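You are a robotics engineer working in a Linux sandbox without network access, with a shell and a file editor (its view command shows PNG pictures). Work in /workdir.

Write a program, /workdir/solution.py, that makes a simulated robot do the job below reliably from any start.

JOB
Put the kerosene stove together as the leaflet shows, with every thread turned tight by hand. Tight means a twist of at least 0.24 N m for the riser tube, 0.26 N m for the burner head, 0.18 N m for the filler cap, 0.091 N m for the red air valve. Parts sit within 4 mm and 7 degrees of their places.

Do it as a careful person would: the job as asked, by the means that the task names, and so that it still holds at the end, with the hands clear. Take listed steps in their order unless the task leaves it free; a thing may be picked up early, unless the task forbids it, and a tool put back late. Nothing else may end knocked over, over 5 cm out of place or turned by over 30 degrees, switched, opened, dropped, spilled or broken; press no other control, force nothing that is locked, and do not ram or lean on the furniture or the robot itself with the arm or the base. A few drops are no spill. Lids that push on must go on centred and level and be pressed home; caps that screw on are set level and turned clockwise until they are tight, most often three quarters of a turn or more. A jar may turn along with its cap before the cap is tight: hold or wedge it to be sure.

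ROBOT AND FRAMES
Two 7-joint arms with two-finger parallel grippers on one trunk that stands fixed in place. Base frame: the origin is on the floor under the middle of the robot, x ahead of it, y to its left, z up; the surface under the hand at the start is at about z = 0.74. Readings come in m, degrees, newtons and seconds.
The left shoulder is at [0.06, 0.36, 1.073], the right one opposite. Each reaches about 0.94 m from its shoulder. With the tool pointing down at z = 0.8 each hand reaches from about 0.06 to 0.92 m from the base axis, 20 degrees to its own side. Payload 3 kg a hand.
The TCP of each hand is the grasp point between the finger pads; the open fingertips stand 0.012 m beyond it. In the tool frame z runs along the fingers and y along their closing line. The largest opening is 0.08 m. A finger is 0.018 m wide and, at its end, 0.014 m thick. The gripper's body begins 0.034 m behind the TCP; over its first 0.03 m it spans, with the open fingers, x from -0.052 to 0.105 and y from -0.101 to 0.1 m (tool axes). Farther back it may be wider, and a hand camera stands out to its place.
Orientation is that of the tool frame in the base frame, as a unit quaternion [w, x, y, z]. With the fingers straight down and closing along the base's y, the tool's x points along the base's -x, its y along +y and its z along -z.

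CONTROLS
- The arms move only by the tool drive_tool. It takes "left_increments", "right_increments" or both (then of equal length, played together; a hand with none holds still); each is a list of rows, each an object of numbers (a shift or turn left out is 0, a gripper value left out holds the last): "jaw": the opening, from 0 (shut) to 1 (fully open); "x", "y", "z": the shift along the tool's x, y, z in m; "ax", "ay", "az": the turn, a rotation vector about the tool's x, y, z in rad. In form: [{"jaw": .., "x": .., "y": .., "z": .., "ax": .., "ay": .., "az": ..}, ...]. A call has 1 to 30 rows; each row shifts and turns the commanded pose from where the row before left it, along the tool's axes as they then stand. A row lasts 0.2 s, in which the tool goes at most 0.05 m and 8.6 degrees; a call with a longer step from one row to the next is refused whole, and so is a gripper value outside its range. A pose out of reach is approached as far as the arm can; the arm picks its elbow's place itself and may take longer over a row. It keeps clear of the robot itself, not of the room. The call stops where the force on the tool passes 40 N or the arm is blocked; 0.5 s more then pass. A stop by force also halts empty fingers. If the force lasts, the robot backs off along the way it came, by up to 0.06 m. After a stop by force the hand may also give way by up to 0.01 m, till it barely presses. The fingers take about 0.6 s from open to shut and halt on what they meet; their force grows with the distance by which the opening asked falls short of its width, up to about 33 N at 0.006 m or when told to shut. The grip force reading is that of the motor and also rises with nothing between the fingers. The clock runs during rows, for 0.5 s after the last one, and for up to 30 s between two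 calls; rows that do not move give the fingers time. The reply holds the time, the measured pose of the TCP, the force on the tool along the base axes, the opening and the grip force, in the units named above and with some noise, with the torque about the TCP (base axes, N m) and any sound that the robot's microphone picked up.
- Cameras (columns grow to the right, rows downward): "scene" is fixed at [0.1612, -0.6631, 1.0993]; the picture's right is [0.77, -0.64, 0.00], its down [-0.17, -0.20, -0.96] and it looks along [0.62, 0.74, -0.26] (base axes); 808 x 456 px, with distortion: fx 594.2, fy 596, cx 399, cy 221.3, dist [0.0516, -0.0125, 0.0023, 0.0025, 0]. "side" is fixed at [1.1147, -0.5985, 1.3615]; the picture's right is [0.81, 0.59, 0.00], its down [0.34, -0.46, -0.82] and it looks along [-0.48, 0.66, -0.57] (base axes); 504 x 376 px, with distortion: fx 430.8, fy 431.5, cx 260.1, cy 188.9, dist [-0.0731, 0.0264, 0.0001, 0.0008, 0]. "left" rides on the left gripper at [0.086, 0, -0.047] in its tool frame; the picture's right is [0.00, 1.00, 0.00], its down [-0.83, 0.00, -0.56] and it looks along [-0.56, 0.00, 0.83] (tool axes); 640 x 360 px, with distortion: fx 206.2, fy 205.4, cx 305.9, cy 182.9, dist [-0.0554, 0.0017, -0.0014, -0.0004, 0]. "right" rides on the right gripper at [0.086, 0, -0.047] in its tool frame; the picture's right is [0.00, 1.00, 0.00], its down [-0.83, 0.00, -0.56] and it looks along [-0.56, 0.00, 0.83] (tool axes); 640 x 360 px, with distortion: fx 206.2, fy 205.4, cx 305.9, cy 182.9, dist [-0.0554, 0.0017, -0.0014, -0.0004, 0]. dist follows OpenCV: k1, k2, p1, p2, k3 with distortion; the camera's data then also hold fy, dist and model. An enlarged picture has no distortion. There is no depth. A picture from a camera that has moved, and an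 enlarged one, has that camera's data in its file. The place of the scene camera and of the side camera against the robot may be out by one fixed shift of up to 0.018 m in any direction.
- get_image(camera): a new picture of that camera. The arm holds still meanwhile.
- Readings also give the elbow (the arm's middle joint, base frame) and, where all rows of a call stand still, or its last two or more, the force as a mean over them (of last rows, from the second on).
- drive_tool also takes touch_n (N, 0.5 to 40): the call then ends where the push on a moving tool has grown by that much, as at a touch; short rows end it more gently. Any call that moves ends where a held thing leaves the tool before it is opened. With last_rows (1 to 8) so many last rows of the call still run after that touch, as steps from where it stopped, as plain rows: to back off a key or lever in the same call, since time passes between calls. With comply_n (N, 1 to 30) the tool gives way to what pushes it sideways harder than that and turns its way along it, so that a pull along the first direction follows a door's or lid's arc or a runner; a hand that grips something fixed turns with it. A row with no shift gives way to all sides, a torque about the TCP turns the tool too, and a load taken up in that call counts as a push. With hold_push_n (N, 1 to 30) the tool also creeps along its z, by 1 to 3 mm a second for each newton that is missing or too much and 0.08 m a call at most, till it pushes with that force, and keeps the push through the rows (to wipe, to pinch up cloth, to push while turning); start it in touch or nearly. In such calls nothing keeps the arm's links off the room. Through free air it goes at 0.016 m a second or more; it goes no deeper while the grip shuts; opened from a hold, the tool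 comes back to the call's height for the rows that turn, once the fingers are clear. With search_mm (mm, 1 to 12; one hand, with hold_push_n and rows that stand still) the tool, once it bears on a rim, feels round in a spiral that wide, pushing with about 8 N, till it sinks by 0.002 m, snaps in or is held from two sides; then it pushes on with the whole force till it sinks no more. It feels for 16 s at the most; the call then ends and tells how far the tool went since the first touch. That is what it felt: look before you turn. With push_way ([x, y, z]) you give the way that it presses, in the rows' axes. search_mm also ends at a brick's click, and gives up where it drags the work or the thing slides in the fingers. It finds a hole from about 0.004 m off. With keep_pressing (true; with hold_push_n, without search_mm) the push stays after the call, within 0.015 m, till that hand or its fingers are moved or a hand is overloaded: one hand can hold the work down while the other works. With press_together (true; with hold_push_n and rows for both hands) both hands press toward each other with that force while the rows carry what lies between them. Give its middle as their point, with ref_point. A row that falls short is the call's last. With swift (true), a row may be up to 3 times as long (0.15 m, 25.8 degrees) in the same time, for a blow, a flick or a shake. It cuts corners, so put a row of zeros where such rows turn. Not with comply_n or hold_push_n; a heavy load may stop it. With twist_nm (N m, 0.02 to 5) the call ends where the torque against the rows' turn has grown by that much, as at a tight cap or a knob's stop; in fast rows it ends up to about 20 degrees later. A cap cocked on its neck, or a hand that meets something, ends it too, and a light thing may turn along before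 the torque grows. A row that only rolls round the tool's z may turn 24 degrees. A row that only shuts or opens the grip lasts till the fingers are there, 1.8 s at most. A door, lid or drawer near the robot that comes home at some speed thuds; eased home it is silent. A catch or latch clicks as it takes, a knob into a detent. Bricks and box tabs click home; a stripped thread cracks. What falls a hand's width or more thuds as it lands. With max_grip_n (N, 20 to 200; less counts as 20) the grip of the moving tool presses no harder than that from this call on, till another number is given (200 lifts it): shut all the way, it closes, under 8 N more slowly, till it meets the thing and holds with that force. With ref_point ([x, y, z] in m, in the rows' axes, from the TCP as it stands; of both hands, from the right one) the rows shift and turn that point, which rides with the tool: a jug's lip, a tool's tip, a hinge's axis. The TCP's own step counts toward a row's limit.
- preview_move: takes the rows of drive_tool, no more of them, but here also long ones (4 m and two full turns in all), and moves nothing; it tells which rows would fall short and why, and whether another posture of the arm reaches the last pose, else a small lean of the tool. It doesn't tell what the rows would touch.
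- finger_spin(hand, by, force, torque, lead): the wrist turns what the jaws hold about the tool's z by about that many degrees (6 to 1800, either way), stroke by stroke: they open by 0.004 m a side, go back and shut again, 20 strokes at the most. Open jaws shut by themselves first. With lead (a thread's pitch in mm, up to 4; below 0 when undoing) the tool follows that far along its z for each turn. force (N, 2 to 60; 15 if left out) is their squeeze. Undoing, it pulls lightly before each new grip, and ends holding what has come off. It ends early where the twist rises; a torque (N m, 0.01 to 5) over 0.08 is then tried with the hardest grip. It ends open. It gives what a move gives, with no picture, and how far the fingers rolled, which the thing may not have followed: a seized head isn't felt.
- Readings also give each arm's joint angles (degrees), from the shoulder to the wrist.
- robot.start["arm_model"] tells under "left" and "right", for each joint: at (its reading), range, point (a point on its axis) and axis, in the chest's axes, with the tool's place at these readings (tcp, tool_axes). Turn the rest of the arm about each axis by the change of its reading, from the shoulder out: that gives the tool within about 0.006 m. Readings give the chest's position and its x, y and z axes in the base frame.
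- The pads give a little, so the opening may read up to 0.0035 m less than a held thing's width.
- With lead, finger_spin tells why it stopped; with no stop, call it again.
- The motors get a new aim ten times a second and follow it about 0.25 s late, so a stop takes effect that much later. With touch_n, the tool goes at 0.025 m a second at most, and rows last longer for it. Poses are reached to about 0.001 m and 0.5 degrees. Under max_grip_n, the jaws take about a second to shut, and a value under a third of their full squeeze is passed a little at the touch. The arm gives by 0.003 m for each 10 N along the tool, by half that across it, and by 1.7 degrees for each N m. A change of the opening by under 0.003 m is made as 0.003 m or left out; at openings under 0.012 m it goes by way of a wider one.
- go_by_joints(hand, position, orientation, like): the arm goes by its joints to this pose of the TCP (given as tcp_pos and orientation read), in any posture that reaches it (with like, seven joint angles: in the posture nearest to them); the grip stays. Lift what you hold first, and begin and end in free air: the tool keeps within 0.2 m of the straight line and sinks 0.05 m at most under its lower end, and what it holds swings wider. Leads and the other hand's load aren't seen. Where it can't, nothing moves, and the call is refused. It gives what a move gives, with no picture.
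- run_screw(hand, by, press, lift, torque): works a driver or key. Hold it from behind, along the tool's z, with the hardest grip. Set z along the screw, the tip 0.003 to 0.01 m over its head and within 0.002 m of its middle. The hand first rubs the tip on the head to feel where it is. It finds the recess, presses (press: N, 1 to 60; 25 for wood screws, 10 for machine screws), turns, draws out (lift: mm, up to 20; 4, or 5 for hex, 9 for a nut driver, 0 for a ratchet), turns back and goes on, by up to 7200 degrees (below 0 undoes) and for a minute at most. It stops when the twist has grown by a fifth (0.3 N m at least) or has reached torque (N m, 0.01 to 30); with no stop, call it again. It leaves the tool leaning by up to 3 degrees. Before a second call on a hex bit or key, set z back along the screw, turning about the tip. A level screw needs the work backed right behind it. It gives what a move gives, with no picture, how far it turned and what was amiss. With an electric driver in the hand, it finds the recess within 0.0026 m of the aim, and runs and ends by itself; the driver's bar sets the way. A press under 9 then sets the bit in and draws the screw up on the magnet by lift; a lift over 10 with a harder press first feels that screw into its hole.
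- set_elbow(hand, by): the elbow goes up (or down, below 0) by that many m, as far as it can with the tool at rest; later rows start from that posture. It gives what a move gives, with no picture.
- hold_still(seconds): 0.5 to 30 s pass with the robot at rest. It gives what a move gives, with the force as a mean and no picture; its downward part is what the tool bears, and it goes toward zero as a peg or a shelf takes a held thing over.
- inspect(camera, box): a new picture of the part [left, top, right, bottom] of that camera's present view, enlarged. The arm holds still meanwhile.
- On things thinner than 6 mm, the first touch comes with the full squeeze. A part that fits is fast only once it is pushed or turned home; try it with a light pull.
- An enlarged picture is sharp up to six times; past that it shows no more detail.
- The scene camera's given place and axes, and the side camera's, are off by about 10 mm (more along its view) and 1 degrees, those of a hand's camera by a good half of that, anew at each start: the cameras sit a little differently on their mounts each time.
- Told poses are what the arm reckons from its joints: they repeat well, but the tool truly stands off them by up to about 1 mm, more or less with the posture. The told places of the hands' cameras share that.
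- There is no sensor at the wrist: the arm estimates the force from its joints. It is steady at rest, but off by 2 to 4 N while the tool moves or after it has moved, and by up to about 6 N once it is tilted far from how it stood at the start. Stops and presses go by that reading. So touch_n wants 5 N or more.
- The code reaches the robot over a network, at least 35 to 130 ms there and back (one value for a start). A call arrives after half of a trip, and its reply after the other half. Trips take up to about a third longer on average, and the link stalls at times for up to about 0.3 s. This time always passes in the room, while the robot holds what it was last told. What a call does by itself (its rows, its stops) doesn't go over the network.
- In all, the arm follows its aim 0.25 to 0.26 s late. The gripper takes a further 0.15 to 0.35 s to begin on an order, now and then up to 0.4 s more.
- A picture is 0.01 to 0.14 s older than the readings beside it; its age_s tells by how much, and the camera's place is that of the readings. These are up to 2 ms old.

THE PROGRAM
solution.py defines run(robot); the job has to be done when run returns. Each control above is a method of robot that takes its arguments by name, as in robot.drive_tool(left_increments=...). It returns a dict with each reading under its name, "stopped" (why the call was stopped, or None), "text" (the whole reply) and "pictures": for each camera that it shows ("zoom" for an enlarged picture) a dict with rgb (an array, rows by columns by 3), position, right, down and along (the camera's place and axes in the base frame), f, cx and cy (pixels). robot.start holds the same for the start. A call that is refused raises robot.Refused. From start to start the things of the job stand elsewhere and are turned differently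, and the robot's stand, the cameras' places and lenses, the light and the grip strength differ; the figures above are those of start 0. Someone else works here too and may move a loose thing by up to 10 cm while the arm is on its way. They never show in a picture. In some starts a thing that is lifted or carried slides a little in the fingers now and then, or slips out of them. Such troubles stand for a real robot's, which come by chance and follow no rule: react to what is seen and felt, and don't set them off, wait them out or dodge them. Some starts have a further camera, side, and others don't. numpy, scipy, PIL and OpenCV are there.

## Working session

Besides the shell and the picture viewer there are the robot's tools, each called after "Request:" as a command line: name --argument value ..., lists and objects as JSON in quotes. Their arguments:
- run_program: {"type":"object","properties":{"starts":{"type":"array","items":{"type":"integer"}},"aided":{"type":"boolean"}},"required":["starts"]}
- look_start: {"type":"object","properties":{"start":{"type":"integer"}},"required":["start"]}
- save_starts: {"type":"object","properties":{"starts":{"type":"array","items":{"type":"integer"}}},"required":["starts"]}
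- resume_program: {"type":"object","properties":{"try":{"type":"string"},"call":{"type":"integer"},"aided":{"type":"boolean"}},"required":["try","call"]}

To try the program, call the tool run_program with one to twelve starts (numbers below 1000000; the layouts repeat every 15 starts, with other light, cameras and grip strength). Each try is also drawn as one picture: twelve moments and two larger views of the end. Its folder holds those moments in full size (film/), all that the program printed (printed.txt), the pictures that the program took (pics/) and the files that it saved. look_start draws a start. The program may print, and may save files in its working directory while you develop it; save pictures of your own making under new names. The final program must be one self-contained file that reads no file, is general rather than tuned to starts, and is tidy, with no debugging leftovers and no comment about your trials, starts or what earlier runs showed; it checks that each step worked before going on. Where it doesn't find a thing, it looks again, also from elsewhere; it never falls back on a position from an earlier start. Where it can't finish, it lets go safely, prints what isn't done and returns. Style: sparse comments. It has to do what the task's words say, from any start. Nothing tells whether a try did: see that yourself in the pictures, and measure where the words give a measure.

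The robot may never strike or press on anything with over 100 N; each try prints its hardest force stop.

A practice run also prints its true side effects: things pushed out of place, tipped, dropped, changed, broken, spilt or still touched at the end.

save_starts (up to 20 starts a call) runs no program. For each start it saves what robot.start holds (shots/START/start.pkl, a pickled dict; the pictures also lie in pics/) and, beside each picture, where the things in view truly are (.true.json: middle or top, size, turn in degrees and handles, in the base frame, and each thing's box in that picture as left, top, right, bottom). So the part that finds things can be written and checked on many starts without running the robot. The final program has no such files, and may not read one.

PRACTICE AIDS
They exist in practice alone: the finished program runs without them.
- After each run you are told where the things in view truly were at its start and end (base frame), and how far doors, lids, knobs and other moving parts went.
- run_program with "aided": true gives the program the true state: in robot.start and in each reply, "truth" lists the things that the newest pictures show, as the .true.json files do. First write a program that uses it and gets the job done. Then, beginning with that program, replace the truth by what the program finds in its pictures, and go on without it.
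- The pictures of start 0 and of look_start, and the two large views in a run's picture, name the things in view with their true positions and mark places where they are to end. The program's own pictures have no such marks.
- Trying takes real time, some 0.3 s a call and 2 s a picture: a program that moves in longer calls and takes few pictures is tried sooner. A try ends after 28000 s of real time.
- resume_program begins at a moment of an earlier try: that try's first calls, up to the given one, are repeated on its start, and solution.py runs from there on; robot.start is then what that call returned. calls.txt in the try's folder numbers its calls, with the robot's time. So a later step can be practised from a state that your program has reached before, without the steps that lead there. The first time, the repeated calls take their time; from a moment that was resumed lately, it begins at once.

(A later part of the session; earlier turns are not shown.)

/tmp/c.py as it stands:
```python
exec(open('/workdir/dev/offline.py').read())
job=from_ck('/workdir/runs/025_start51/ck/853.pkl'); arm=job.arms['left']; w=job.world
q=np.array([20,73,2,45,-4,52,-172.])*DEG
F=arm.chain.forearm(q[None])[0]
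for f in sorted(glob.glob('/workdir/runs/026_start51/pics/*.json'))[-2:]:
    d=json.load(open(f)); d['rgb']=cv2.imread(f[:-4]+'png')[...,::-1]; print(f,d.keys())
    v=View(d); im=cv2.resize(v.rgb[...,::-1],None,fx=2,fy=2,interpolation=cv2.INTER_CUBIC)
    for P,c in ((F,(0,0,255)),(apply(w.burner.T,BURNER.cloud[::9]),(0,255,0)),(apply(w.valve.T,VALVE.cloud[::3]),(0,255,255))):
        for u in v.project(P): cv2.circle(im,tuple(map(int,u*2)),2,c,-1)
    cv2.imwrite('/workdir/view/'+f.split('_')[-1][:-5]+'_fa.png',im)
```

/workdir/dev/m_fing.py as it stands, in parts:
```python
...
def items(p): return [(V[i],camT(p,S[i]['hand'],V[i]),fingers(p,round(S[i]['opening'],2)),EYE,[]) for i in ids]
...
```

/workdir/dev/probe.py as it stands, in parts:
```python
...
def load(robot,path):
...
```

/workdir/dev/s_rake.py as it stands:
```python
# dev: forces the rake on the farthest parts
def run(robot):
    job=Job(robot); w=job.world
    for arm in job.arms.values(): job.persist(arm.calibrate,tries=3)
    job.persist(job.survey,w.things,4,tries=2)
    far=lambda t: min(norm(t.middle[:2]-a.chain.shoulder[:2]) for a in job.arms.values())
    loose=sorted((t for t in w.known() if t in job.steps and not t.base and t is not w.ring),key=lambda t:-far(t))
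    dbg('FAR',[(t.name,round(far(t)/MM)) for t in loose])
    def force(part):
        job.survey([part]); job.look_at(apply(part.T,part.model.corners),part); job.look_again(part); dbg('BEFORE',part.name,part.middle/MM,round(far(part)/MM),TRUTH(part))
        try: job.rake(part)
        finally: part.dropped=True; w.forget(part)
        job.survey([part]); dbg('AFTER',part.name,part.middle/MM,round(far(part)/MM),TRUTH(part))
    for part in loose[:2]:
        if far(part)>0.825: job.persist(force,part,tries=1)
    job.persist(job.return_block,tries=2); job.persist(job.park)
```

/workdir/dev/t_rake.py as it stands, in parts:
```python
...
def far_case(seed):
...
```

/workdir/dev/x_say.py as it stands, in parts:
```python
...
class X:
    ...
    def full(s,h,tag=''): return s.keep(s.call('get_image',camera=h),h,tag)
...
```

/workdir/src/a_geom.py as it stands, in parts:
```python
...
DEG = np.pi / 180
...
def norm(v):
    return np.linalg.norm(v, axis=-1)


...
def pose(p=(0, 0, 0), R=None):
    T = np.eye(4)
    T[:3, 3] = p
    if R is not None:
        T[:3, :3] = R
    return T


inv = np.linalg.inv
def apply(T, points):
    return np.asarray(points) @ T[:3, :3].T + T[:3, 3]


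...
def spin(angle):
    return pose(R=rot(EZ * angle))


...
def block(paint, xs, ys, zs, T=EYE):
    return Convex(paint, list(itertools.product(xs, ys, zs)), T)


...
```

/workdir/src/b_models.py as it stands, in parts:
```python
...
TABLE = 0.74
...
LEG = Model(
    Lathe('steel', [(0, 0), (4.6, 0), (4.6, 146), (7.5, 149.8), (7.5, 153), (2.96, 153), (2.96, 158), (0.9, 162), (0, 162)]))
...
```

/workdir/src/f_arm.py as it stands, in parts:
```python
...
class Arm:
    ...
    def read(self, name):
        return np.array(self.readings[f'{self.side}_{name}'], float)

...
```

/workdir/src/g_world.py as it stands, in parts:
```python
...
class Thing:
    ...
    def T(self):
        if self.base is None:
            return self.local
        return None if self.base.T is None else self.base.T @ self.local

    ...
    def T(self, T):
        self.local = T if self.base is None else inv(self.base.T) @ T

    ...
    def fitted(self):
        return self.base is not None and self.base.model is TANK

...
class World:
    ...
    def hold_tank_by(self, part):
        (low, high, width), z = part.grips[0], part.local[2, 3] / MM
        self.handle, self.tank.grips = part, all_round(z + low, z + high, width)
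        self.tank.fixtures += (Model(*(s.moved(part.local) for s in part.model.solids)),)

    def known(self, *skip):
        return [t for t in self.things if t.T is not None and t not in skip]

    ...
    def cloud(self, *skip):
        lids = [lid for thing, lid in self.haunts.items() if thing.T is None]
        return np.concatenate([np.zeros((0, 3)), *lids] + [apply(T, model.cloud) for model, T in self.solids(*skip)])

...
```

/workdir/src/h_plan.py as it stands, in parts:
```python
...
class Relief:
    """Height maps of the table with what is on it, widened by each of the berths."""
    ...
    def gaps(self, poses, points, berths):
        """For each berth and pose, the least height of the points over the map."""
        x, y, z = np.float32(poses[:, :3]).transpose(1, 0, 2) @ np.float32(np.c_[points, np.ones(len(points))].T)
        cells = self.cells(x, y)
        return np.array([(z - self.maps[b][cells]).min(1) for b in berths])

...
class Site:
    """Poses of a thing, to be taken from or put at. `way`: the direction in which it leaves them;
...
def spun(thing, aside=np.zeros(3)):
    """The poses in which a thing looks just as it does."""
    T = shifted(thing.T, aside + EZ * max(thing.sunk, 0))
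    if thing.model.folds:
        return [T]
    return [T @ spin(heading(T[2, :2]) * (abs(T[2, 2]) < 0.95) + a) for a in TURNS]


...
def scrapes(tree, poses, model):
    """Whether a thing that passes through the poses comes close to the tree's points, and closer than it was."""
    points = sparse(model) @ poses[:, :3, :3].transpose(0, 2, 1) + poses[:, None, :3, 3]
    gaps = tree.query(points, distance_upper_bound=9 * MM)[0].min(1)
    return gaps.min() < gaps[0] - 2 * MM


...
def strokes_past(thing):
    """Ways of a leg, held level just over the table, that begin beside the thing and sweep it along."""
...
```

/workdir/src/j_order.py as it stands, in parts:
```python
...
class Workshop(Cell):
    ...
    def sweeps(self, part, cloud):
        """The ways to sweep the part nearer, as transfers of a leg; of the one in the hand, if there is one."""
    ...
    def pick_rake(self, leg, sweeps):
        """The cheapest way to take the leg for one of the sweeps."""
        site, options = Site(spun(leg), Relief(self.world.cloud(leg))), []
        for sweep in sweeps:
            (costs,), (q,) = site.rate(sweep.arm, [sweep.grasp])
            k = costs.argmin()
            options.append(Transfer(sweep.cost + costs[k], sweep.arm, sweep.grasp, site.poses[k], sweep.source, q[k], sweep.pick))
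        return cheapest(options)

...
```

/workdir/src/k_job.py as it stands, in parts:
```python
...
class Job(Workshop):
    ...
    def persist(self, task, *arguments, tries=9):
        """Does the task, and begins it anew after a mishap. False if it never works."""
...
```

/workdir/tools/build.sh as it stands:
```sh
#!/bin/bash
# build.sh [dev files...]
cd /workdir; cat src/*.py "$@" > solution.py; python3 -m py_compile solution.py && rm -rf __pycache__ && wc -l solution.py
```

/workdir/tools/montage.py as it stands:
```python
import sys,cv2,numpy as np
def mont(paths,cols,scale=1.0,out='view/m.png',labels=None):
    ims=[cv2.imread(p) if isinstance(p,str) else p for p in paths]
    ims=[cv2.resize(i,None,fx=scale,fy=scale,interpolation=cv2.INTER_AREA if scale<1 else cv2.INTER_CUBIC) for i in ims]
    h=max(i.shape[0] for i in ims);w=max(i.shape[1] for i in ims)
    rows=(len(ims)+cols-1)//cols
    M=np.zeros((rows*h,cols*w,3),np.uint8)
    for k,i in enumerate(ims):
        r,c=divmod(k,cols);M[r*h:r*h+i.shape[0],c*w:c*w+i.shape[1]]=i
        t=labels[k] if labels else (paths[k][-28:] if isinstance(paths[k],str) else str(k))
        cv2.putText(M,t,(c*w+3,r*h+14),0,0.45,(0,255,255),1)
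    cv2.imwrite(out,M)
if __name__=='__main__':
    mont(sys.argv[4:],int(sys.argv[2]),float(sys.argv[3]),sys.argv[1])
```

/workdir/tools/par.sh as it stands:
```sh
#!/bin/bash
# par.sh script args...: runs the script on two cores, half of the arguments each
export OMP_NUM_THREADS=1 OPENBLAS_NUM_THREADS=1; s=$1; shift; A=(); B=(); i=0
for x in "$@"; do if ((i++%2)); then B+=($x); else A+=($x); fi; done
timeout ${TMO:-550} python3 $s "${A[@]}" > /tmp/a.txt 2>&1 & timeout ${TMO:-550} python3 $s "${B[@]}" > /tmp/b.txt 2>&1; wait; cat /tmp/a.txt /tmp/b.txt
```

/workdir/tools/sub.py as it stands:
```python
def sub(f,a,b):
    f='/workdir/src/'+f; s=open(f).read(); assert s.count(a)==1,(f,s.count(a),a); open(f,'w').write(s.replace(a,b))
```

```bash
cd /workdir; for s in 18 20 54 55 57 58; do echo == $s; grep -v "blob\|leaflet\|traced\|CHECKPOINT\|calibrated\|explore\| measure \|rivals" runs/037_start$s/log.txt | cut -c1-230 | grep -v "at grasp\|lifted\|dragged"; done
```

```text
== 18
#52 64s/88 FAR [('plunger', 878), ('burner head', 876), ('inner flame cap', 764), ('wind guard', 739), ('filler cap', 682), ('outer flame cap', 670), ('riser tube', 654), ('spirit cup', 627), ('air valve', 603), ('strainer', 572)]
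#58 76s/96 BEFORE plunger [863.03 6.01 772.95] 878 [(861, 6, 772, 0)] 
#58 76s/114 make way plunger ['wind guard'] 
#58 76s/125 take wind guard right 2.12 pitch 0 [0. 0. 28.] lean 0 0 goal [720. -405. 740.] 0 
#73 115s/150 gripped 56.9 57.4 28.1 [0. 0.1 -0.7] 
#82 130s/167 in hand wind guard 0.6 0.6 [0.4 0.21 -0.57] [-0.26 0.07 0. ] [v3]
#84 134s/170 set down 0.8 [-1.2 1.1 3.2] 
#89 140s/175 take leg 1 left -0.62 pitch 40 [-2.06 0. 130.95] lean 40 46 goal [897.96 -8.44 747. ] 86 
#109 175s/196 gripped 9.2 9.2 27.7 [1. 2.3 0.5] 
#115 180s/205 in hand leg 1 0.56 0.41 [-0.4 -0.71 -1.99] [0.23 0.64 -0.2 ] [v6]
#115 180s/205 sweep plunger [863.03 6.01 772.95] left -1.8 [893.03 -16.98 747. ] [873.55 70.89 747. ] 0 25 
#127 200s/232 in hand leg 1 0.41 0.41 [-0.13 -0.04 1.08] [-0.22 0.69 0.2 ] [v7]
#128 204s/236 rake down [0.02 -0.2 0.29] [1.5 4.3 -1.5] 
#130 213s/248 swept [-0.17 -0.42 0.85] [1.2 2. -0.9] 
#141 226s/266 in hand leg 1 0.56 0.55 [-0.07 -0.13 -1.01] [0.25 -0.81 -0.22] [v8]
#143 230s/270 above [0.05 0.06 -0.13] [-0.1 2. -0.6] 
#145 236s/277 inserted 1.4 [0.55 0.56 1.37] [2.2 1.5 -0.1] 
#156 249s/290 AFTER plunger [846.93 69.16 771.22] 839 [(845, 69, 772, 0)] 
#167 274s/305 BEFORE burner head [901.07 -120.05 770.27] 875 [(900, -120, 770, 0)] 
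#167 274s/318 make way burner head ['block'] 
#167 274s/319 shift block [822.26 -194.62] [762.26 -74.62] -15 [] 
#167 274s/319 take block right 0.99 pitch 10 [60.56 -0. 19.65] lean 10 10 goal [762.26 -74.62 740. ] 0 
#177 304s/338 gripped 60.0 60.0 28.5 [0.8 -0.8 -0.3] 
#187 323s/362 take leg 1 right -3.14 pitch 40 [-2.06 0. 130.95] lean 40 46 goal [950.78 -114.12 747. ] 86 
#199 342s/375 gripped 8.8 9.2 28.0 [-1.6 -0.2 -0.8] 
#205 348s/384 in hand leg 1 0.63 0.62 [5.92 -0.12 -5.94] [-0.02 4.24 0.02] [v13]
#205 348s/384 sweep burner head [901.07 -120.05 770.27] right -3.4 [950.78 -114.12 747. ] [864.95 -87.05 747. ] 60 85 
#215 367s/406 in hand leg 1 0.48 0.48 [-0.01 0.09 -0.61] [-0.04 0.76 0.04] [v14]
#216 371s/410 rake down [0.45 -0.31 1.03] [0.7 1.4 -0.8] 
#218 379s/422 swept [-1.61 0.34 -0.9 ] [1.1 -0.1 -1.6] 
#230 401s/449 in hand leg 1 0.61 0.61 [1.32 0.16 -1.34] [-0.03 0.75 0.03] [v15]
#235 409s/456 above [0.11 0.32 -0.03] [-0.3 -1.2 -1.3] 
#237 415s/464 inserted 1.8 [-0.28 0.48 1.78] [0.1 0.5 0.2] 
#246 427s/474 AFTER burner head [831.94 -107.7 764.33] 812 [(829, -106, 764, 56)] 
#246 427s/475 shift block [762.32 -74.47] [822.26 -194.62] 15 ['burner head'] 
#246 427s/479 take burner head right 2.83 pitch 60 [-5.77 0. 47.6 ] lean 13 3 goal [654.19 -218.52 747.76] 57 
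#257 463s/505 gripped 46.0 47.1 28.0 [-0.2 -0.3 0.1] 
#268 481s/526 in hand burner head 0.54 0.54 [0.49 -0.09 -0.4 ] [0.17 -0.2 -0.3 ] [v18]
#270 485s/530 set down 0.9 [-0.1 1. -0.6] 
#275 491s/539 take block right 0.96 pitch 10 [60.56 -0. 19.65] lean 10 10 goal [822.26 -194.62 740. ] 0 
#286 510s/552 gripped 60.1 60.0 28.1 [-1.5 0. 0.7] 
== 20
#53 68s/96 FAR [('outer flame cap', 880), ('filler cap', 865), ('inner flame cap', 775), ('burner head', 754), ('riser tube', 660), ('plunger', 647), ('strainer', 582), ('spirit cup', 553), ('wind guard', 550), ('air valve', 508)]
#59 81s/104 BEFORE outer flame cap [906.72 -117.33 754.47] 881 [(906, -118, 753, 0)] 
#59 81s/125 make way outer flame cap ['tank'] 
#59 81s/128 shift tank [690.42 -37.17] [705.42 172.83] 15 [] 
#59 81s/128 take tank left 0.71 pitch 0 [0. 0. 94.] lean 0 0 goal [705.42 172.83 740. ] 0 
#79 127s/156 gripped 27.8 28.0 28.6 [0.2 2. 1.8] 
#90 148s/175 take leg 3 right -2.45 pitch 40 [-2.06 0. 130.95] lean 40 46 goal [948.06 -105.74 747. ] 86 
#110 180s/194 gripped 9.0 9.2 27.7 [-1.3 0.8 1.7] 
#116 185s/202 in hand leg 3 0.66 0.65 [-0.9 0.9 -2.47] [-0.5 1.47 0.44] [v5]
#116 185s/202 sweep outer flame cap [906.72 -117.33 754.47] right -2.7 [948.06 -105.74 747. ] [903.06 -183.68 747. ] -30 -30 
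#127 209s/231 in hand leg 3 0.44 0.42 [0. 0.22 -0.53] [-0.43 1.08 0.39] [v6]
#128 212s/235 rake down [0.45 1.54 -0.13] [-1.5 0.7 1.9] 
#129 218s/244 swept [-0.65 -1.55 -2. ] [-1.4 1. 1.9] 
#141 239s/271 in hand leg 3 0.65 0.65 [1.28 -0.04 -1.58] [0.33 0.35 -0.31] [v7]
#145 246s/277 above [-0.06 0.03 -0.2 ] [-1.1 -2. 0.9] 
#147 251s/285 inserted 3.4 [0.54 -0.77 3.4 ] [0.1 0. 3.1] 
#148 268s/310 searched 2.6 [0.64 -1.8 2.59] [-1.3 0.8 6.9] 
#150 271s/314 pressed 2.7 [-1.2 -0.5 3.3] 
#161 285s/329 AFTER outer flame cap [865.96 -191.41 754.92] 823 [(865, -191, 753, 0)] 
#168 300s/339 BEFORE filler cap [861.52 37.88 756.25] 864 [(861, 35, 756, 0)] 
#168 300s/341 take leg 3 right -1.92 pitch 40 [-2.06 0. 130.95] lean 40 46 goal [902.08 39.75 747. ] 86 
#184 323s/355 gripped 9.0 9.2 27.5 [-2.1 -1.1 0.7] 
#190 329s/364 in hand leg 3 0.66 0.67 [-0.62 -0.1 -1.56] [-0.1 1.82 0.09] [v10]
#190 329s/364 sweep filler cap [861.52 37.88 756.25] right -2.2 [902.08 39.75 747. ] [838.44 103.39 747. ] 45 45 
#202 357s/393 in hand leg 3 0.5 0.5 [-0.06 0.12 -1.94] [-0.07 0.79 0.06] [v11]
#203 361s/396 rake down [0.12 0.6 0.35] [0.2 1.5 2.4] 
#204 366s/403 swept [-0.57 -0.02 0.76] [-1.6 -0.6 2. ] 
#218 392s/436 in hand leg 3 0.64 0.64 [0.78 0.17 0.79] [-0.01 0.05 0.01] [v12]
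#223 400s/444 above [-0.88 0.93 -0.2 ] [-1.4 -1.3 -0.2] 
#225 403s/448 inserted 21.7 [-0.78 0.23 21.7 ] [-1.9 -0.7 0.7] 
#226 410s/458 STOP drive_tool stopped in row 2 (right hand): it sank and bears again, or is held from two sides; the commanded pose is now the measured one 
#226 410s/458 searched 2.7 [0.68 0.3 2.69] [-3.3 0.7 0. ] 
#228 413s/462 pressed 2.6 [-2.7 1. 3.5] 
#239 426s/477 AFTER filler cap [802.66 95.27 754.91] 788 [(800, 94, 756, 0)] 
== 54
#54 67s/93 FAR [('burner head', 896), ('plunger', 858), ('filler cap', 798), ('spirit cup', 785), ('inner flame cap', 709), ('riser tube', 708), ('outer flame cap', 660), ('wind guard', 650), ('strainer', 584), ('air valve', 558)]
#65 88s/107 BEFORE burner head [906.45 71.49 771.05] 894 [(904, 73, 770, 0)] 
#65 88s/128 make way burner head ['filler cap'] 
#65 88s/132 take filler cap left 0.98 pitch 0 [0. 0. 17.2] lean 0 0 goal [630. -105. 740.] 0 
#79 119s/152 gripped 32.7 32.7 38.9 [0.6 0.3 0.3] 
#88 136s/171 in hand filler cap 0.59 0.59 [0.52 0.03 -0.71] [-0.02 -0.1 -0. ] [v3]
#90 140s/174 set down 1.5 [-0.6 1. 0.2] 
#95 146s/178 take leg 1 left -2.99 pitch 40 [-2.06 0. 130.95] lean 41 46 goal [947.16 81.14 747. ] 86 
#106 160s/188 gripped 9.1 9.2 39.0 [1.2 -0.2 1.4] 
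#112 165s/196 in hand leg 1 0.62 0.46 [-0.55 0.68 -1.08] [-0.26 0.14 0.22] [v6]
#112 165s/196 sweep burner head [906.45 71.49 771.05] left -3.0 [947.16 81.14 747. ] [861.33 54.08 747. ] -60 -85 
#121 183s/220 in hand leg 1 0.54 0.54 [0.07 0.15 -0.93] [-0.06 0.83 0.05] [v7]
#122 187s/224 rake down [0.48 -0.23 0.26] [0.7 -1.2 -0.6] 
#124 195s/236 swept [0.09 -0.51 -1.19] [1.1 0.6 -0.4] 
#135 210s/258 in hand leg 1 0.62 0.62 [0.68 -0.1 0.06] [0.02 -0.18 -0.02] [v8]
#140 217s/268 above [1.1 -0.56 -0.2 ] [0.1 -1.5 -1.1] 
#142 220s/272 inserted 20.8 [1.2 -0.56 20.8 ] [-0.1 -1.6 0.5] 
#143 227s/283 STOP drive_tool stopped in row 2 (left hand): it sank and bears again, or is held from two sides; the commanded pose is now the measured one 
#143 227s/283 searched 1.8 [-1.66 -1.16 1.79] [2. -1.7 0.2] 
#153 240s/295 AFTER burner head [820.39 77.38 763.77] 811 [(816, 80, 764, 57)] 
#164 262s/309 BEFORE plunger [883.31 -124.49 773.27] 856 [(885, -126, 772, 0)] 
#164 262s/320 make way plunger ['block'] 
#164 262s/322 shift block [802.18 -107.57] [742.18 -77.57] -15 ['wind guard'] 
#164 262s/325 take wind guard left 0.95 pitch -20 [1.09 0. 27.81] lean 20 20 goal [705. 375. 740.] 0 
#181 311s/354 gripped 56.2 57.4 38.3 [0.3 -0.5 0.7] 
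#192 340s/391 in hand wind guard 0.66 0.66 [0.06 0.08 -0.15] [-0.24 -0.08 -0.09] [v11]
#194 344s/396 set down 1.3 [0.4 0.3 -0.5] 
#199 349s/400 take block right 0.98 pitch 10 [60.56 -0. 19.65] lean 10 10 goal [742.18 -77.57 740. ] 0 
#215 380s/421 gripped 60.0 60.0 38.9 [-0.4 -1.1 -0.4] 
#225 395s/439 take leg 3 right -2.43 pitch 40 [-2.06 0. 130.95] lean 40 46 goal [918.22 -110. 747. ] 86 
#238 412s/451 gripped 8.7 9.2 39.0 [-1. -0.1 -0.8] 
#244 417s/461 in hand leg 3 0.53 0.53 [0.5 -0.42 -2. ] [0.02 2.07 -0.02] [v16]
#244 417s/462 sweep plunger [883.31 -124.49 773.27] right -2.6 [918.22 -110. 747. ] [832.38 -82.94 747. ] 60 85 
#254 440s/492 in hand leg 3 0.42 0.4 [0.02 -0.49 -0.6 ] [-0.07 1.73 0.07] [v17]
#255 444s/495 rake down [-0.04 0.57 0.93] [1. -0.3 -0.1] 
#257 452s/506 swept [-0.62 -0.75 -0.85] [-0.7 1.9 -0.1] 
#269 470s/527 in hand leg 3 0.51 0.51 [0.32 -0.12 -2.01] [0.23 0.02 -0.22] [v18]
#274 477s/536 above [-0.09 -1.73 -1.53] [-0.5 0.2 -0.5] 
#276 483s/544 inserted 4.3 [0.62 0.66 4.28] [-0.9 0.1 0.9] 
#277 500s/571 searched 3.4 [0.94 -1.85 3.45] [0.3 1.4 4.3] 
#279 503s/575 pressed 3.3 [0. 1.1 2.8] 
#289 516s/587 AFTER plunger [819.66 -107.05 772.92] 800 [(819, -108, 772, 0)] 
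#289 516s/588 shift block [742.89 -77.5 ] [802.18 -107.57] 15 ['plunger'] 
#289 516s/593 take plunger right 1.02 pitch 0 [0. 0. 62.5] lean 0 0 goal [780. -315. 740.] 0 
#303 554s/619 gripped 17.9 18.9 39.1 [0. 0.2 2.2] 
#312 564s/633 in hand plunger 0.69 0.69 [-0.36 0.68 -0.25] [-0.75 -0.22 -0. ] [v21]
#314 568s/636 set down 1.2 [-1.4 -0.6 4.6] 
#319 574s/643 take block right 1.0 pitch 0 [85. 0. 21.2] lean 0 0 goal [802.18 -107.57 740. ] 0 
#331 591s/655 gripped 60.0 60.0 38.8 [-1.8 -0.1 1.5] 
== 55
#61 74s/102 FAR [('inner flame cap', 874), ('riser tube', 821), ('wind guard', 803), ('plunger', 735), ('strainer', 678), ('spirit cup', 674), ('burner head', 660), ('outer flame cap', 591), ('filler cap', 584), ('air valve', 546)
#67 90s/111 BEFORE inner flame cap [889.3 -90.65 748.05] 872 [(889, -90, 747, 0)] 
#67 90s/140 make way inner flame cap ['block'] 
#67 90s/144 shift block [823.05 -196.8 ] [838.05 -316.8 ] -35 [] 
#67 90s/144 take block right 1.97 pitch 0 [60. 0. 33.2] lean 0 0 goal [838.05 -316.8 740. ] 0 
#80 122s/162 gripped 59.5 60.0 29.8 [-0.3 -0.1 1.8] 
#90 138s/179 MISHAP the inner flame cap cannot be reached 
#96 145s/184 shift block [839.37 -315.87] [823.05 -196.8 ] 42 ['plunger'] 
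#96 145s/190 take plunger right 1.08 pitch 0 [0. 0. 62.5] lean 0 0 goal [705. -150. 740.] 0 
#112 178s/211 gripped 17.7 18.9 29.9 [-0.1 0. 0.2] 
#119 187s/223 in hand plunger 0.7 0.7 [0.34 -0.73 -0.33] [0.7 -0.2 0. ] [v5]
#121 191s/226 set down 1.1 [-1.1 0.2 0.5] 
#126 196s/231 take block right 1.77 pitch 0 [60. 0. 33.2] lean 0 0 goal [823.05 -196.8 740. ] 0 
#137 211s/242 gripped 59.5 60.0 30.1 [-1. -1.4 2.6] 
== 57
#53 66s/90 FAR [('burner head', 899), ('inner flame cap', 854), ('air valve', 800), ('plunger', 769), ('strainer', 726), ('wind guard', 669), ('filler cap', 630), ('outer flame cap', 628), ('riser tube', 600), ('spirit cup', 527)]
#59 79s/100 BEFORE burner head [956.6 -391.42 770.91] 897 [(956, -391, 770, 0)] 
#59 79s/128 make way burner head ['block'] 
#59 79s/132 shift block [819.92 -393.59] [834.92 -273.59] -35 [] 
#59 79s/132 take block right 0.96 pitch 10 [60.56 -0. 19.65] lean 10 10 goal [834.92 -273.59 740. ] 0 
#75 122s/165 gripped 60.2 60.0 27.3 [-0.9 -0.6 1.9] 
#85 141s/187 take leg 3 right -2.77 pitch 40 [-2.06 0. 130.95] lean 40 46 goal [1002.62 -411.14 747. ] 86 
#97 156s/200 gripped 8.8 9.2 28.2 [-0.3 -0.9 0.3] 
#103 162s/209 in hand leg 3 0.55 0.55 [1.48 0.05 -3.26] [-0.03 2.07 0.03] [v5]
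#103 162s/209 sweep burner head [956.6 -391.42 770.91] right -3.0 [1002.62 -411.14 747. ] [941.82 -344.79 747. ] 30 55 
#112 181s/233 in hand leg 3 0.43 0.43 [-0.02 -0.03 -0.22] [0. 0.41 -0.01] [v6]
#113 185s/237 rake down [0.23 0.56 0.32] [0.9 -0.3 -0.4] 
#115 193s/250 swept [-0.22 0. 0.1 ] [1.2 -0.6 -2. ] 
#126 209s/275 in hand leg 3 0.56 0.56 [1.17 0.1 -1.45] [-0.01 0.72 0.01] [v7]
#131 217s/283 above [0.94 0.3 0.23] [1.4 1. -0.8] 
#133 220s/287 inserted 21.3 [1.21 0.64 21.35] [1.4 0.1 1.1] 
#134 227s/298 STOP drive_tool stopped in row 2 (right hand): it sank and bears again, or is held from two sides; the commanded pose is now the measured one 
#134 227s/298 searched 2.1 [1.69 -1.69 2.06] [0.2 0.2 1.5] 
#136 230s/302 pressed 2.1 [-0.3 0.4 4.7] 
#146 242s/316 AFTER burner head [902.92 -342.46 764.6 ] 843 [(901, -341, 764, 56)] 
#152 258s/326 MISHAP the inner flame cap is not where it should be 
#158 265s/332 shift block [836.34 -275.13] [819.92 -393.59] 36 [] 
#158 265s/332 take block right 1.0 pitch 0 [85. 0. 21.2] lean 0 0 goal [819.92 -393.59 740. ] 0 
#170 290s/349 gripped 59.8 60.0 28.1 [0.4 -1. 1.2] 
== 58
#53 68s/99 FAR [('plunger', 883), ('outer flame cap', 869), ('inner flame cap', 702), ('burner head', 686), ('spirit cup', 628), ('filler cap', 594), ('wind guard', 582), ('riser tube', 573), ('air valve', 559), ('strainer', 537)]
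#59 79s/107 BEFORE plunger [883.99 -51.83 772.24] 880 [(884, -54, 772, 0)] 
#59 79s/139 make way plunger ['tank'] 
#59 79s/141 shift tank [734.07 19.41] [749.07 259.41] 35 ['pan ring'] 
#59 79s/150 take pan ring left 3.2 pitch 0 [0. 57.3 14.8] lean 0 0 goal [750. 495. 740.] 0 
#79 137s/181 gripped 0.0 41.6 23.4 [0.3 0.4 0.2] 
#82 140s/183 MISHAP the grip on the pan ring failed 
#109 185s/226 BEFORE outer flame cap [922.49 -263.96 753.29] 868 [(923, -266, 753, 0)] 
#109 185s/236 make way outer flame cap ['block'] 
#109 185s/238 shift block [820.3 -295.33] [775.3 -220.33] -15 ['burner head'] 
#109 185s/242 take burner head right 1.27 pitch 0 [0. 0. 46.2] lean 0 0 goal [690. -570. 740.] 0 
#119 213s/260 gripped 46.2 47.1 29.6 [-1.1 0.6 -0.3] 
#126 222s/271 in hand burner head 0.58 0.58 [0.15 0.49 -0.39] [-0.82 0.26 0. ] [v5]
#128 226s/275 set down 0.6 [-1.4 2.5 1.6] 
#133 231s/279 take block right 0.96 pitch 10 [60.56 -0. 19.65] lean 9 10 goal [775.3 -220.33 740. ] 0 
#148 250s/293 gripped 60.2 60.0 29.6 [0.4 1. -0.6] 
#158 265s/312 take leg 3 right 0.23 pitch 50 [-2.45 0. 136.56] lean 50 36 goal [965.41 -264.46 747. ] 86 
#172 282s/325 gripped 0.0 9.2 22.9 [0.8 2.8 -2.3] 
#175 286s/327 MISHAP the grip on the leg 3 failed 
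#183 296s/336 shift block [775.15 -220.45] [820.3 -295.33] 15 [] 
#183 296s/336 take block right 1.17 pitch 10 [85.56 -0. 19.65] lean 10 10 goal [820.3 -295.33 740. ] 0 
#194 322s/353 gripped 59.8 60.0 29.9 [-1. 1.2 -1.1] 
```

```bash
cd /workdir && awk -F'[# ]' '($2>=59 && $2<=109) || ($2>=150 && $2<=183)' runs/037_start58/log.txt | grep -v "traced\|CHECKPOINT" | cut -c1-230; echo; awk -F'[# ]' '($2>=146 && $2<=158)' runs/037_start57/log.txt | cut -c1-200
```

```text
#59 79s/107 measure plunger 0.75 0.9 [-4.76 2.05 0.88] [884.12 -51.8 739.69] [v1]
#59 79s/107 BEFORE plunger [883.99 -51.83 772.24] 880 [(884, -54, 772, 0)] 
#59 79s/139 make way plunger ['tank'] 
#59 79s/141 shift tank [734.07 19.41] [749.07 259.41] 35 ['pan ring'] 
#59 79s/150 take pan ring left 3.2 pitch 0 [0. 57.3 14.8] lean 0 0 goal [750. 495. 740.] 0 
#72 127s/175 measure pan ring 0.67 0.74 [-3.18 -0.68 -0.23] [816.95 265.22 740.33] [v2]
#74 131s/178 at grasp [-0.34 -0.34 0.37] [0.1 0. -0.1] 
#79 137s/181 gripped 0.0 41.6 23.4 [0.3 0.4 0.2] 
#82 140s/183 MISHAP the grip on the pan ring failed 
#89 148s/192 blob [890.82 364.75] 726 None 
#90 148s/196 blob [832.6 274.73] 239 None 
#91 148s/199 blob [1028.15 182.77] 31 None 
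#96 159s/206 blob [890.89 364.79] 696 None 
#97 159s/210 blob [831.97 271.97] 228 None 
#98 159s/213 blob [907.25 -68.18] 153 ('plunger', 1.84, ([888.64, -53.9 , 771.52]), 0) 
#109 185s/226 measure outer flame cap 0.72 0.85 [-2.02 2.68 0.82] [922.51 -263.99 739.79] [v3]
#109 185s/226 BEFORE outer flame cap [922.49 -263.96 753.29] 868 [(923, -266, 753, 0)] 
#109 185s/236 make way outer flame cap ['block'] 
#109 185s/238 shift block [820.3 -295.33] [775.3 -220.33] -15 ['burner head'] 
#109 185s/242 take burner head right 1.27 pitch 0 [0. 0. 46.2] lean 0 0 goal [690. -570. 740.] 0 
#151 254s/297 lifted 0.34907723395194434 [-0.6 1.5 -3.1] 
#152 258s/305 dragged [-0.36 -0.07 1.51] [-0.7 -0.1 -2.6] 
#158 265s/311 measure block 0.72 0.87 [0.09 -0.33 0.63] [775.15 -220.45 740.63] [v8]
#158 265s/312 take leg 3 right 0.23 pitch 50 [-2.45 0. 136.56] lean 50 36 goal [965.41 -264.46 747. ] 86 
#166 273s/320 measure leg 3 0.44 0.83 [-5.62 -9.02 0.08] [778.25 -208.33 748.78] [v9]
#170 280s/324 at grasp [-0.25 -1.01 -0.34] [0.9 3. -2.3] 
#172 282s/325 gripped 0.0 9.2 22.9 [0.8 2.8 -2.3] 
#175 286s/327 MISHAP the grip on the leg 3 failed 
#183 296s/336 blob [926.1 -269.48] 201 ('outer flame cap', 1.87, ([923.98, -266.61, 752.7 ]), 0) 
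#183 296s/336 shift block [775.15 -220.45] [820.3 -295.33] 15 [] 
#183 296s/336 take block right 1.17 pitch 10 [85.56 -0. 19.65] lean 10 10 goal [820.3 -295.33 740. ] 0 

#146 242s/316 blob [911.92 -355.12] 507 ('burner head', 1.63, ([902.92, -342.46, 764.6 ]), 56) 
#146 242s/316 AFTER burner head [902.92 -342.46 764.6 ] 843 [(901, -341, 764, 56)] 
#146 242s/316 CHECKPOINT force 
#152 258s/326 rivals [0.13, 0.14] [1.51 1.53] 
#152 258s/326 measure inner flame cap 0.13 0.91 [3.92 -2.48 -0. ] [879.7 -104.58 750.5 ] [v8]
#152 258s/326 MISHAP the inner flame cap is not where it should be 
#152 258s/326 CHECKPOINT return_block 
#158 265s/332 blob [881.47 -96.88] 67 ('inner flame cap', 1.82, ([881.42, -96.06, 747. ]), 0) 
#158 265s/332 shift block [836.34 -275.13] [819.92 -393.59] 36 [] 
#158 265s/332 take block right 1.0 pitch 0 [85. 0. 21.2] lean 0 0 goal [819.92 -393.59 740. ] 0 
```

View /workdir/runs/037_start58/v/9.jpg

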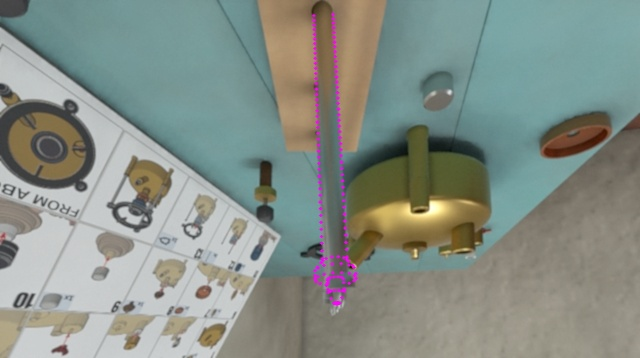

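Request:
save_starts --starts '[117,121,72]'

```text
shots/117: start.pkl, pics/000_scene.true.json, pics/000_right.true.json, pics/000_left.true.json, pics/000_side.true.json
shots/121: start.pkl, pics/000_scene.true.json, pics/000_right.true.json, pics/000_left.true.json, pics/000_side.true.json
shots/72: start.pkl, pics/000_scene.true.json, pics/000_right.true.json, pics/000_left.true.json, pics/000_side.true.json
```

```bash
cd /workdir && python3 - <<'E'
exec(open('tools/sub.py').read())
sub('j_order.py',"""        site, options = Site(spun(leg), Relief(self.world.cloud(leg))), []
""","""        poses = np.array(spun(leg))
        in_line = np.abs(poses[:, :3, 0] @ self.world.block.T[:3, 0]) > 0.98  # the legs would hide one another
        site, options = Site(poses, Relief(self.world.cloud(leg)), costs=2.0 * in_line), []
""")
E
cat > dev/cold.py <<'E'
# dev: goes on from the end of a clean try; the first COLD[1] steps count as done
def run(robot):
    st=pickle.load(open(f'/workdir/shots/{COLD[0]}/start.pkl','rb'))
    now={k:v for k,v in robot.start.items() if k not in('pictures',)}
    class Proxy:
        start=st
        def __getattr__(self,k): return getattr(robot,k)
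    job=Job(Proxy()); w=job.world; job.arm.readings.update(now); job.out=set()
    steps=list(job.steps.values())
    for s in steps[:COLD[1]]:
        s.part.base,s.part.local=w.tank,s.seat; job.finished.add(s.part)
        if s.part in(w.riser,w.burner): w.hold_tank_by(s.part)
    for arm in job.arms.values(): job.persist(arm.calibrate,tries=3)
    job.persist(job.survey,w.things,4,tries=2); job.persist(job.study_tank)
    if COLD[3]: job.block_home=pose([*COLD[3][:2],TABLE])@spin(COLD[3][2]*DEG)
    for s in steps[COLD[1]:COLD[2]]:
        job.persist(job.return_block,tries=1)
        if not job.persist(job.carry_out,s): break
    job.persist(job.return_block,tries=3); job.persist(job.park); print([s.part.name for s in steps if s.part not in job.finished])
E
echo "COLD=(121,2,3,None)" > /tmp/c.py; tools/build.sh dev/rec.py dev/probe.py dev/cold.py /tmp/c.py; tail -2 runs/036_start117/calls.txt
```

```text
2738 solution.py
1432 2299.6 s go_by_joints
1433 2300.4 s go_by_joints
```

Request:
resume_program --try "036_start121" --call 564 --aided true

```text
start 121: the program ran to its end; ended at 1999 s after 620 calls; force stops 0; side effects: none; picture: runs/039_start121/film.png
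truly, at the start (base frame, m): stove tank middle [0.673, -0.028, 0.798], turned -6.0 degrees; fuel strainer middle [0.662, 0.118, 0.751], turned 45.0 degrees; pump plunger middle [0.837, -0.446, 0.772], turned -157.0 degrees; copper spirit cup middle [0.816, -0.045, 0.746], turned -155.0 degrees; inner flame cap middle [0.586, -0.222, 0.747], turned 35.0 degrees; outer flame cap middle [0.655, -0.267, 0.753], turned 172.0 degrees; wind guard middle [0.73, -0.197, 0.757], turned 87.0 degrees; stove leg middle [0.812, -0.214, 0.828], turned -91.0 degrees; stove leg middle [0.811, -0.259, 0.828], turned -91.0 degrees; stove leg middle [0.81, -0.304, 0.828], turned -91.0 degrees; pan ring middle [0.78, 0.297, 0.747], turned -47.0 degrees; filler cap middle [0.813, 0.041, 0.756], turned 152.0 degrees; red air valve middle [0.806, 0.119, 0.746], turned -84.0 degrees; riser tube middle [0.595, -0.277, 0.753], turned -106.0 degrees; burner head middle [0.862, -0.147, 0.77], turned 82.0 degrees; parts block middle [0.81, -0.314, 0.753], turned -91.0 degrees
truly, at the end (base frame, m): stove tank middle [0.671, -0.028, 0.798], turned -6.0 degrees; fuel strainer middle [0.623, -0.042, 0.837], turned 23.0 degrees; pump plunger middle [0.765, -0.523, 0.772], turned -67.0 degrees; copper spirit cup middle [0.815, -0.102, 0.746], turned -155.0 degrees; inner flame cap middle [0.586, -0.222, 0.747], turned 35.0 degrees; outer flame cap middle [0.655, -0.267, 0.753], turned 172.0 degrees; wind guard middle [0.676, -0.434, 0.757], turned 87.0 degrees; stove leg middle [0.814, -0.214, 0.828], turned -94.0 degrees; stove leg middle [0.813, -0.259, 0.828], turned -91.0 degrees; stove leg middle [0.812, -0.304, 0.828], turned -91.0 degrees; pan ring middle [0.7, 0.194, 0.747], turned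 90.0 degrees; filler cap middle [0.623, -0.041, 0.845], turned 89.0 degrees; red air valve middle [0.623, -0.041, 0.861], turned -10.0 degrees; riser tube middle [0.595, -0.277, 0.753], turned -106.0 degrees; burner head middle [0.862, -0.147, 0.77], turned 82.0 degrees
Mishap: the air valve cannot be reached.
Mishap: the air valve cannot be reached.
Mishap: the air valve cannot be reached.
Mishap: the air valve has turned in the fingers.
Mishap: the air valve is not where it should be.
['plunger', 'riser tube', 'spirit cup', 'burner head', 'inner flame cap', 'outer flame cap', 'wind guard', 'leg 1', 'leg 2', 'leg 3', 'pan ring']
```

```bash
cd /workdir; grep -v "blob\|leaflet\|traced\|CHECKPOINT\|calibrated\|explore\|rivals\|twist\| tank 0\|fitted" runs/039_start121/log.txt | cut -c1-200 | grep -v "at grasp\|lifted\|dragged\|gripped\|set down\|above"
```

```text
#71 1020s/763 study 0.7 0 [672. -20.93 739.36] 0.1 
#83 1045s/781 measure air valve 0.22 0.85 [4.49 -1.97 -1.08] [956.89 119.83 746.2 ] [v2]
#83 1045s/787 shift block [810.95 -316.19] [765.95 -271.19] 15 ['wind guard'] 
#83 1045s/791 take wind guard right 0.61 pitch 0 [0. 0. 28.] lean 0 0 goal [675. -435. 740.] 0 
#96 1085s/813 measure wind guard 0.66 0.77 [-3.17 0.29 0.25] [730.17 -198.03 740.38] [v3]
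#109 1105s/833 in hand wind guard 0.68 0.68 [0.39 -0.09 -0.95] [0.24 0.14 -0. ] [v4]
#116 1114s/840 measure wind guard 0.63 0.78 [0.45 0.12 0.45] [675.54 -435.16 740.45] [v5]
#116 1114s/840 take block right 1.21 pitch 0 [60. 0. 21.2] lean 1 0 goal [765.95 -271.19 740. ] 0 
#124 1125s/848 measure block 0.7 0.84 [-0.43 0.75 1.18] [810.52 -315.35 740.9 ] [v6]
#139 1147s/869 measure block 0.72 0.86 [0.53 -0.03 0.85] [766.77 -271.35 740.85] [v7]
#139 1147s/870 take leg 1 left 1.93 pitch 50 [-2.45 0. 136.56] lean 50 36 goal [966.1 105.46 747. ] 86 
#152 1172s/886 measure leg 1 0.57 0.75 [2.12 0.99 -1.2 ] [750.25 -173.22 746.86] [v8]
#162 1184s/898 in hand leg 1 0.58 0.57 [2.95 0.24 -6.63] [-0.09 2.24 0.11] [v9]
#162 1184s/898 sweep air valve [959.51 127.23 746.5 ] left 1.6 [966.1 105.46 747. ] [943.52 233.48 747. ] -15 35 
#171 1209s/926 in hand leg 1 0.45 0.45 [0.07 -0.18 0.05] [-0.09 1.86 0.12] [v10]
#172 1212s/930 rake down [-0.93 -0.49 1.57] [-0.9 -0.3 2.3] 
#175 1227s/947 swept [-0.08 0.04 -2.1 ] [2.7 -1.9 -2.4] 
#185 1243s/968 in hand leg 1 0.6 0.6 [0.66 0.04 -1.39] [0.06 0.96 -0.08] [v11]
#192 1257s/982 inserted 1.9 [-0.52 -0.31 1.9 ] [3.1 0.8 1.8] 
#209 1284s/1004 measure air valve 0.63 0.91 [-0.59 -1.44 -0.42] [931.39 228.28 745.18] [v13]
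#209 1284s/1006 take leg 1 left -0.63 pitch 40 [-2.06 0. 130.95] lean 40 46 goal [961.24 222.94 747. ] 86 
#218 1300s/1018 measure leg 1 0.6 0.79 [2.9 -0.03 -1.72] [748.87 -173.8 747.24] [v14]
#227 1312s/1030 in hand leg 1 0.61 0.61 [3.53 0.23 -4.46] [-0.19 3.32 0.18] [v15]
#227 1312s/1030 sweep air valve [927.01 234.79 745.09] left -0.9 [961.24 222.94 747. ] [938.15 267.29 747. ] 15 40 
#236 1329s/1051 in hand leg 1 0.39 0.41 [-0. 0.03 0.61] [-0.02 0.51 0.02] [v16]
#237 1333s/1055 rake down [0.92 0.76 0.64] [4.3 -1.6 -0.2] 
#238 1339s/1062 swept [-0.16 0.15 -0.79] [3. 0. -2.7] 
#247 1352s/1080 in hand leg 1 0.63 0.63 [-0.03 0.04 -0.93] [-0. -0.09 -0. ] [v17]
#254 1366s/1094 inserted 1.6 [-0.36 -1.59 1.57] [2.7 0.6 0.9] 
#272 1395s/1117 measure air valve 0.64 0.92 [-0.4 -1.46 -0.42] [917.62 254.02 744.85] [v19]
#272 1395s/1123 make way air valve ['pan ring'] 
#272 1395s/1127 take pan ring left 3.19 pitch 0 [0. 57.3 14.8] lean 0 0 goal [690. 195. 740.] 0 
#279 1420s/1140 measure pan ring 0.68 0.82 [-0.45 -1.29 -0.39] [790.21 304.66 740.2 ] [v20]
#291 1442s/1164 in hand pan ring 0.65 0.65 [-0.16 0.38 -0.28] [0.15 0.01 0.01] [v21]
#298 1451s/1172 measure pan ring 0.67 0.8 [0.06 -0.15 0.25] [690.26 194.3 740.25] [v22]
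#298 1451s/1174 take leg 1 left -2.51 pitch 40 [-2.06 0. 130.95] lean 40 46 goal [948.83 246.34 747. ] 86 
#307 1465s/1184 measure leg 1 0.6 0.78 [2.18 0.11 -1.34] [748.36 -174.43 747.3 ] [v23]
#318 1479s/1197 in hand leg 1 0.57 0.57 [3.62 -0.41 -4.75] [0.04 3.51 -0.03] [v24]
#318 1479s/1198 sweep air valve [912.64 260.09 744.73] left -2.7 [948.83 246.34 747. ] [824.84 207.25 747. ] -60 -85 
#328 1498s/1220 in hand leg 1 0.42 0.41 [-0. -0.19 -2.58] [-0.2 1.32 0.19] [v25]
#329 1502s/1223 rake down [-0. -0.34 -0.09] [-1.3 0.2 0.7] 
#331 1513s/1236 swept [0.31 0.03 0.84] [-0.4 1.2 -0.1] 
#343 1530s/1257 in hand leg 1 0.63 0.63 [0.53 -0.28 1.99] [0.35 -0.99 -0.35] [v26]
#350 1544s/1272 inserted 1.3 [-0.14 0.26 1.32] [2. -0.8 2. ] 
#361 1557s/1283 take air valve left 1.84 pitch -90 [0. 10.2 13.5] lean 0 90 goal [622.64 -42.83 855.75] 0 
#368 1575s/1299 measure air valve 0.53 0.84 [-1. 0.2 -0.26] [818.28 222.65 745.65] [v28]
#372 1587s/1306 table -0.8 [0.4 0. 1.2] 
#378 1597s/1316 STOP drive_tool stopped in row 7 (left hand): the held thing left the tool; the commanded pose is now the measured one 
#379 1599s/1318 slipped air valve 3.4 
#379 1599s/1318 MISHAP the air valve has turned in the fingers 
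#389 1617s/1340 in hand air valve 0.13 0.5 [-4.32 -0.09 -2.01] [0.02 -27.18 -0.07] [v29]
#396 1628s/1354 measure air valve 0.34 0.76 [0.81 10.84 7.43] [780.77 332.14 752.3 ] [v31]
#396 1628s/1354 take air valve left 1.26 pitch -90 [0. 3.2 12. ] lean 7 90 goal [622.64 -42.83 855.75] 0 
#402 1637s/1364 measure air valve 0.21 0.72 [0.55 -7.17 0.39] [780.45 324.93 753.34] [v33]
#402 1637s/1364 MISHAP the air valve is not where it should be 
#409 1650s/1372 take air valve left 0.94 pitch 0 [0. 0. 14.2] lean 1 0 goal [622.64 -42.83 855.75] 0 
#416 1669s/1384 measure air valve 0.46 0.89 [-0.04 1.05 1.66] [781.84 326.7 742.05] [v35]
#422 1682s/1390 table -0.2 [1.1 0.2 0.3] 
#431 1695s/1409 in hand air valve 0.33 0.47 [-1.91 -0. 1.62] [0.21 0.49 0. ] [v36]
#436 1710s/1423 inserted 0.8 [-0.22 -0.06 0.76] [0.5 -0.2 0. ] 
#439 1714s/1425 tighten air valve left 0.96 180 [0. 0. 14.2] 
#557 1898s/1591 shift block [766.77 -271.35] [810.95 -316.19] -15 ['plunger'] 
#557 1898s/1595 take plunger right 1.49 pitch 0 [0. 0. 62.5] lean 0 0 goal [765. -525. 740.] 0 
#570 1929s/1610 measure plunger 0.67 0.75 [-1.23 2.36 0.7 ] [836.28 -447.91 740.71] [v54]
#583 1947s/1623 in hand plunger 0.71 0.71 [0.2 0.54 -0.29] [-0.51 -0.03 0. ] [v55]
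#590 1956s/1628 measure plunger 0.66 0.79 [-0.19 0.14 0.81] [765.17 -524.37 740.82] [v56]
#590 1956s/1628 take block right 0.99 pitch 10 [60.56 -0. 19.65] lean 10 10 goal [810.95 -316.19 740. ] 0 
#597 1964s/1633 measure block 0.73 0.88 [-0.17 -0.86 0.01] [766.6 -272.19 740.86] [v57]
#615 1990s/1651 measure block 0.71 0.87 [0.38 0.18 0.69] [811.75 -316.39 740.69] [v58]
```

```bash
cd /workdir && ls runs/036_start117 runs/036_start117/film | head -30
TMO=570 tools/par.sh dev/t_rake.py $(seq 20 69) | cut -c1-420 | grep -v "^ok    [0-9]"; cat /tmp/a.txt /tmp/b.txt | wc -l
```

```text
runs/036_start117:
calls.txt
film
film.png
pics
printed.txt
solution.py

runs/036_start117/film:
00_0s.png
01_45s.png
02_110s.png
03_225s.png
04_347s.png
05_536s.png
06_741s.png
07_915s.png
08_1129s.png
09_1555s.png
10_1913s.png
11_2300s.png
FAIL  30 r93 burner head at [953. 114.] far 926 gap 23 tilt 0 4s MISHAP the burner head cannot be reached; MISHAP the burner head cannot be reached
FAIL  34 r97 strainer at [999. -83.] far 979 gap 75 tilt 0 34s make way strainer [block]; MISHAP the block cannot be moved aside; make way strainer [block]; MISHAP the block cannot be moved aside
FAIL  37 r88 burner head at [ 935. -140.] far 902 gap 14 tilt 137 3s MISHAP the burner head cannot be reached; MISHAP the burner head cannot be reached
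FAIL  61 r88 burner head at [941. 118.] far 914 gap 6 tilt 137 5s MISHAP the burner head cannot be reached; MISHAP the burner head cannot be reached
50
```

```bash
cd /workdir && grep -h BLOCK /tmp/a.txt /tmp/b.txt | cut -c1-600; cat > /tmp/d.py <<'E'
import sys; sys.argv=['x']; exec(open('/workdir/dev/t_rake.py').read())
import matplotlib
E
python3 -c "import matplotlib" 2>&1; cat > dev/t_rake2.py <<'E'
import sys; A2=sys.argv[1:]; sys.argv=['x']; exec(open('/workdir/dev/t_rake.py').read())
def draw(job,part,name):
    im=np.full((520,1200,3),255,np.uint8)
    for t in job.world.known():
        P=apply(t.T,t.model.cloud); P=P[P[:,2]<TABLE+(.06 if t is job.world.leaflet else 1)]
        for p in P: cv2.circle(im,(int(600-p[1]*1000),int(1050-p[0]*1000)),1,(0,0,255) if t is part else (90,90,90),-1)
    for a in job.arms.values():
        for r in(800,890): cv2.circle(im,(int(600-a.chain.shoulder[1]*1000),int(1050-a.chain.shoulder[0]*1000)),r,(255,150,0))
    cv2.imwrite(name,im)
for seed in map(int,A2):
    job,step,text=far_case(seed); w=job.world; part=step.part; draw(job,part,f'/workdir/view/far{seed}.png')
    cloud=w.cloud(*[t for t in w.things if t is not w.leaflet]); relief,tree=Relief(cloud),cKDTree(cloud)
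    far = lambda point: max(min(norm(point[:2] - a.chain.shoulder[:2]) for a in job.arms.values()), 0.8)
    n=collections.Counter()
    for way in strokes_past(part):
        gain = far(part.middle) - far(apply(way[-1] @ inv(way[0]), part.middle))
        n[bool(gain>.02),bool(relief.gaps(way, LEG.cloud, [0]).min() > 0),not scrapes(tree, way @ inv(way[0]) @ part.T, part.model)]+=1
    print(text,dict(n),len(job.sweeps(part,cloud)),flush=True)
E
python3 dev/t_rake2.py 3 30 34 37 61 && python3 tools/montage.py view/far.png 2 0.6 view/far3.png view/far30.png view/far34.png view/far37.png view/far61.png
```

```text
Traceback (most recent call last):
  File "<string>", line 1, in <module>
    import matplotlib
ModuleNotFoundError: No module named 'matplotlib'
3 r90 plunger at [ 957. -155.] far 920 gap 11 tilt 80 {(False, False, True): 238, (True, False, True): 122, (False, True, False): 38, (True, True, False): 41, (False, False, False): 152, (True, False, False): 104, (True, True, True): 78, (False, True, True): 91} 0
30 r93 burner head at [953. 114.] far 926 gap 23 tilt 0 {(False, False, True): 99, (True, False, True): 248, (False, True, True): 71, (True, True, True): 91, (True, False, False): 3, (True, True, False): 1, (False, False, False): 297, (False, True, False): 54} 61
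34 r97 strainer at [999. -83.] far 979 gap 75 tilt 0 {(False, True, True): 258, (True, True, True): 227, (False, False, True): 226, (False, True, False): 5, (False, False, False): 28, (True, False, False): 16, (True, True, False): 2, (True, False, True): 102} 21
37 r88 burner head at [ 935. -140.] far 902 gap 14 tilt 137 {(False, True, True): 55, (True, True, True): 88, (False, True, False): 69, (False, False, False): 322, (False, False, True): 71, (True, False, True): 259} 80
61 r88 burner head at [941. 118.] far 914 gap 6 tilt 137 {(False, False, True): 70, (True, False, True): 291, (False, True, True): 37, (True, True, True): 53, (False, False, False): 350, (False, True, False): 63} 52
```

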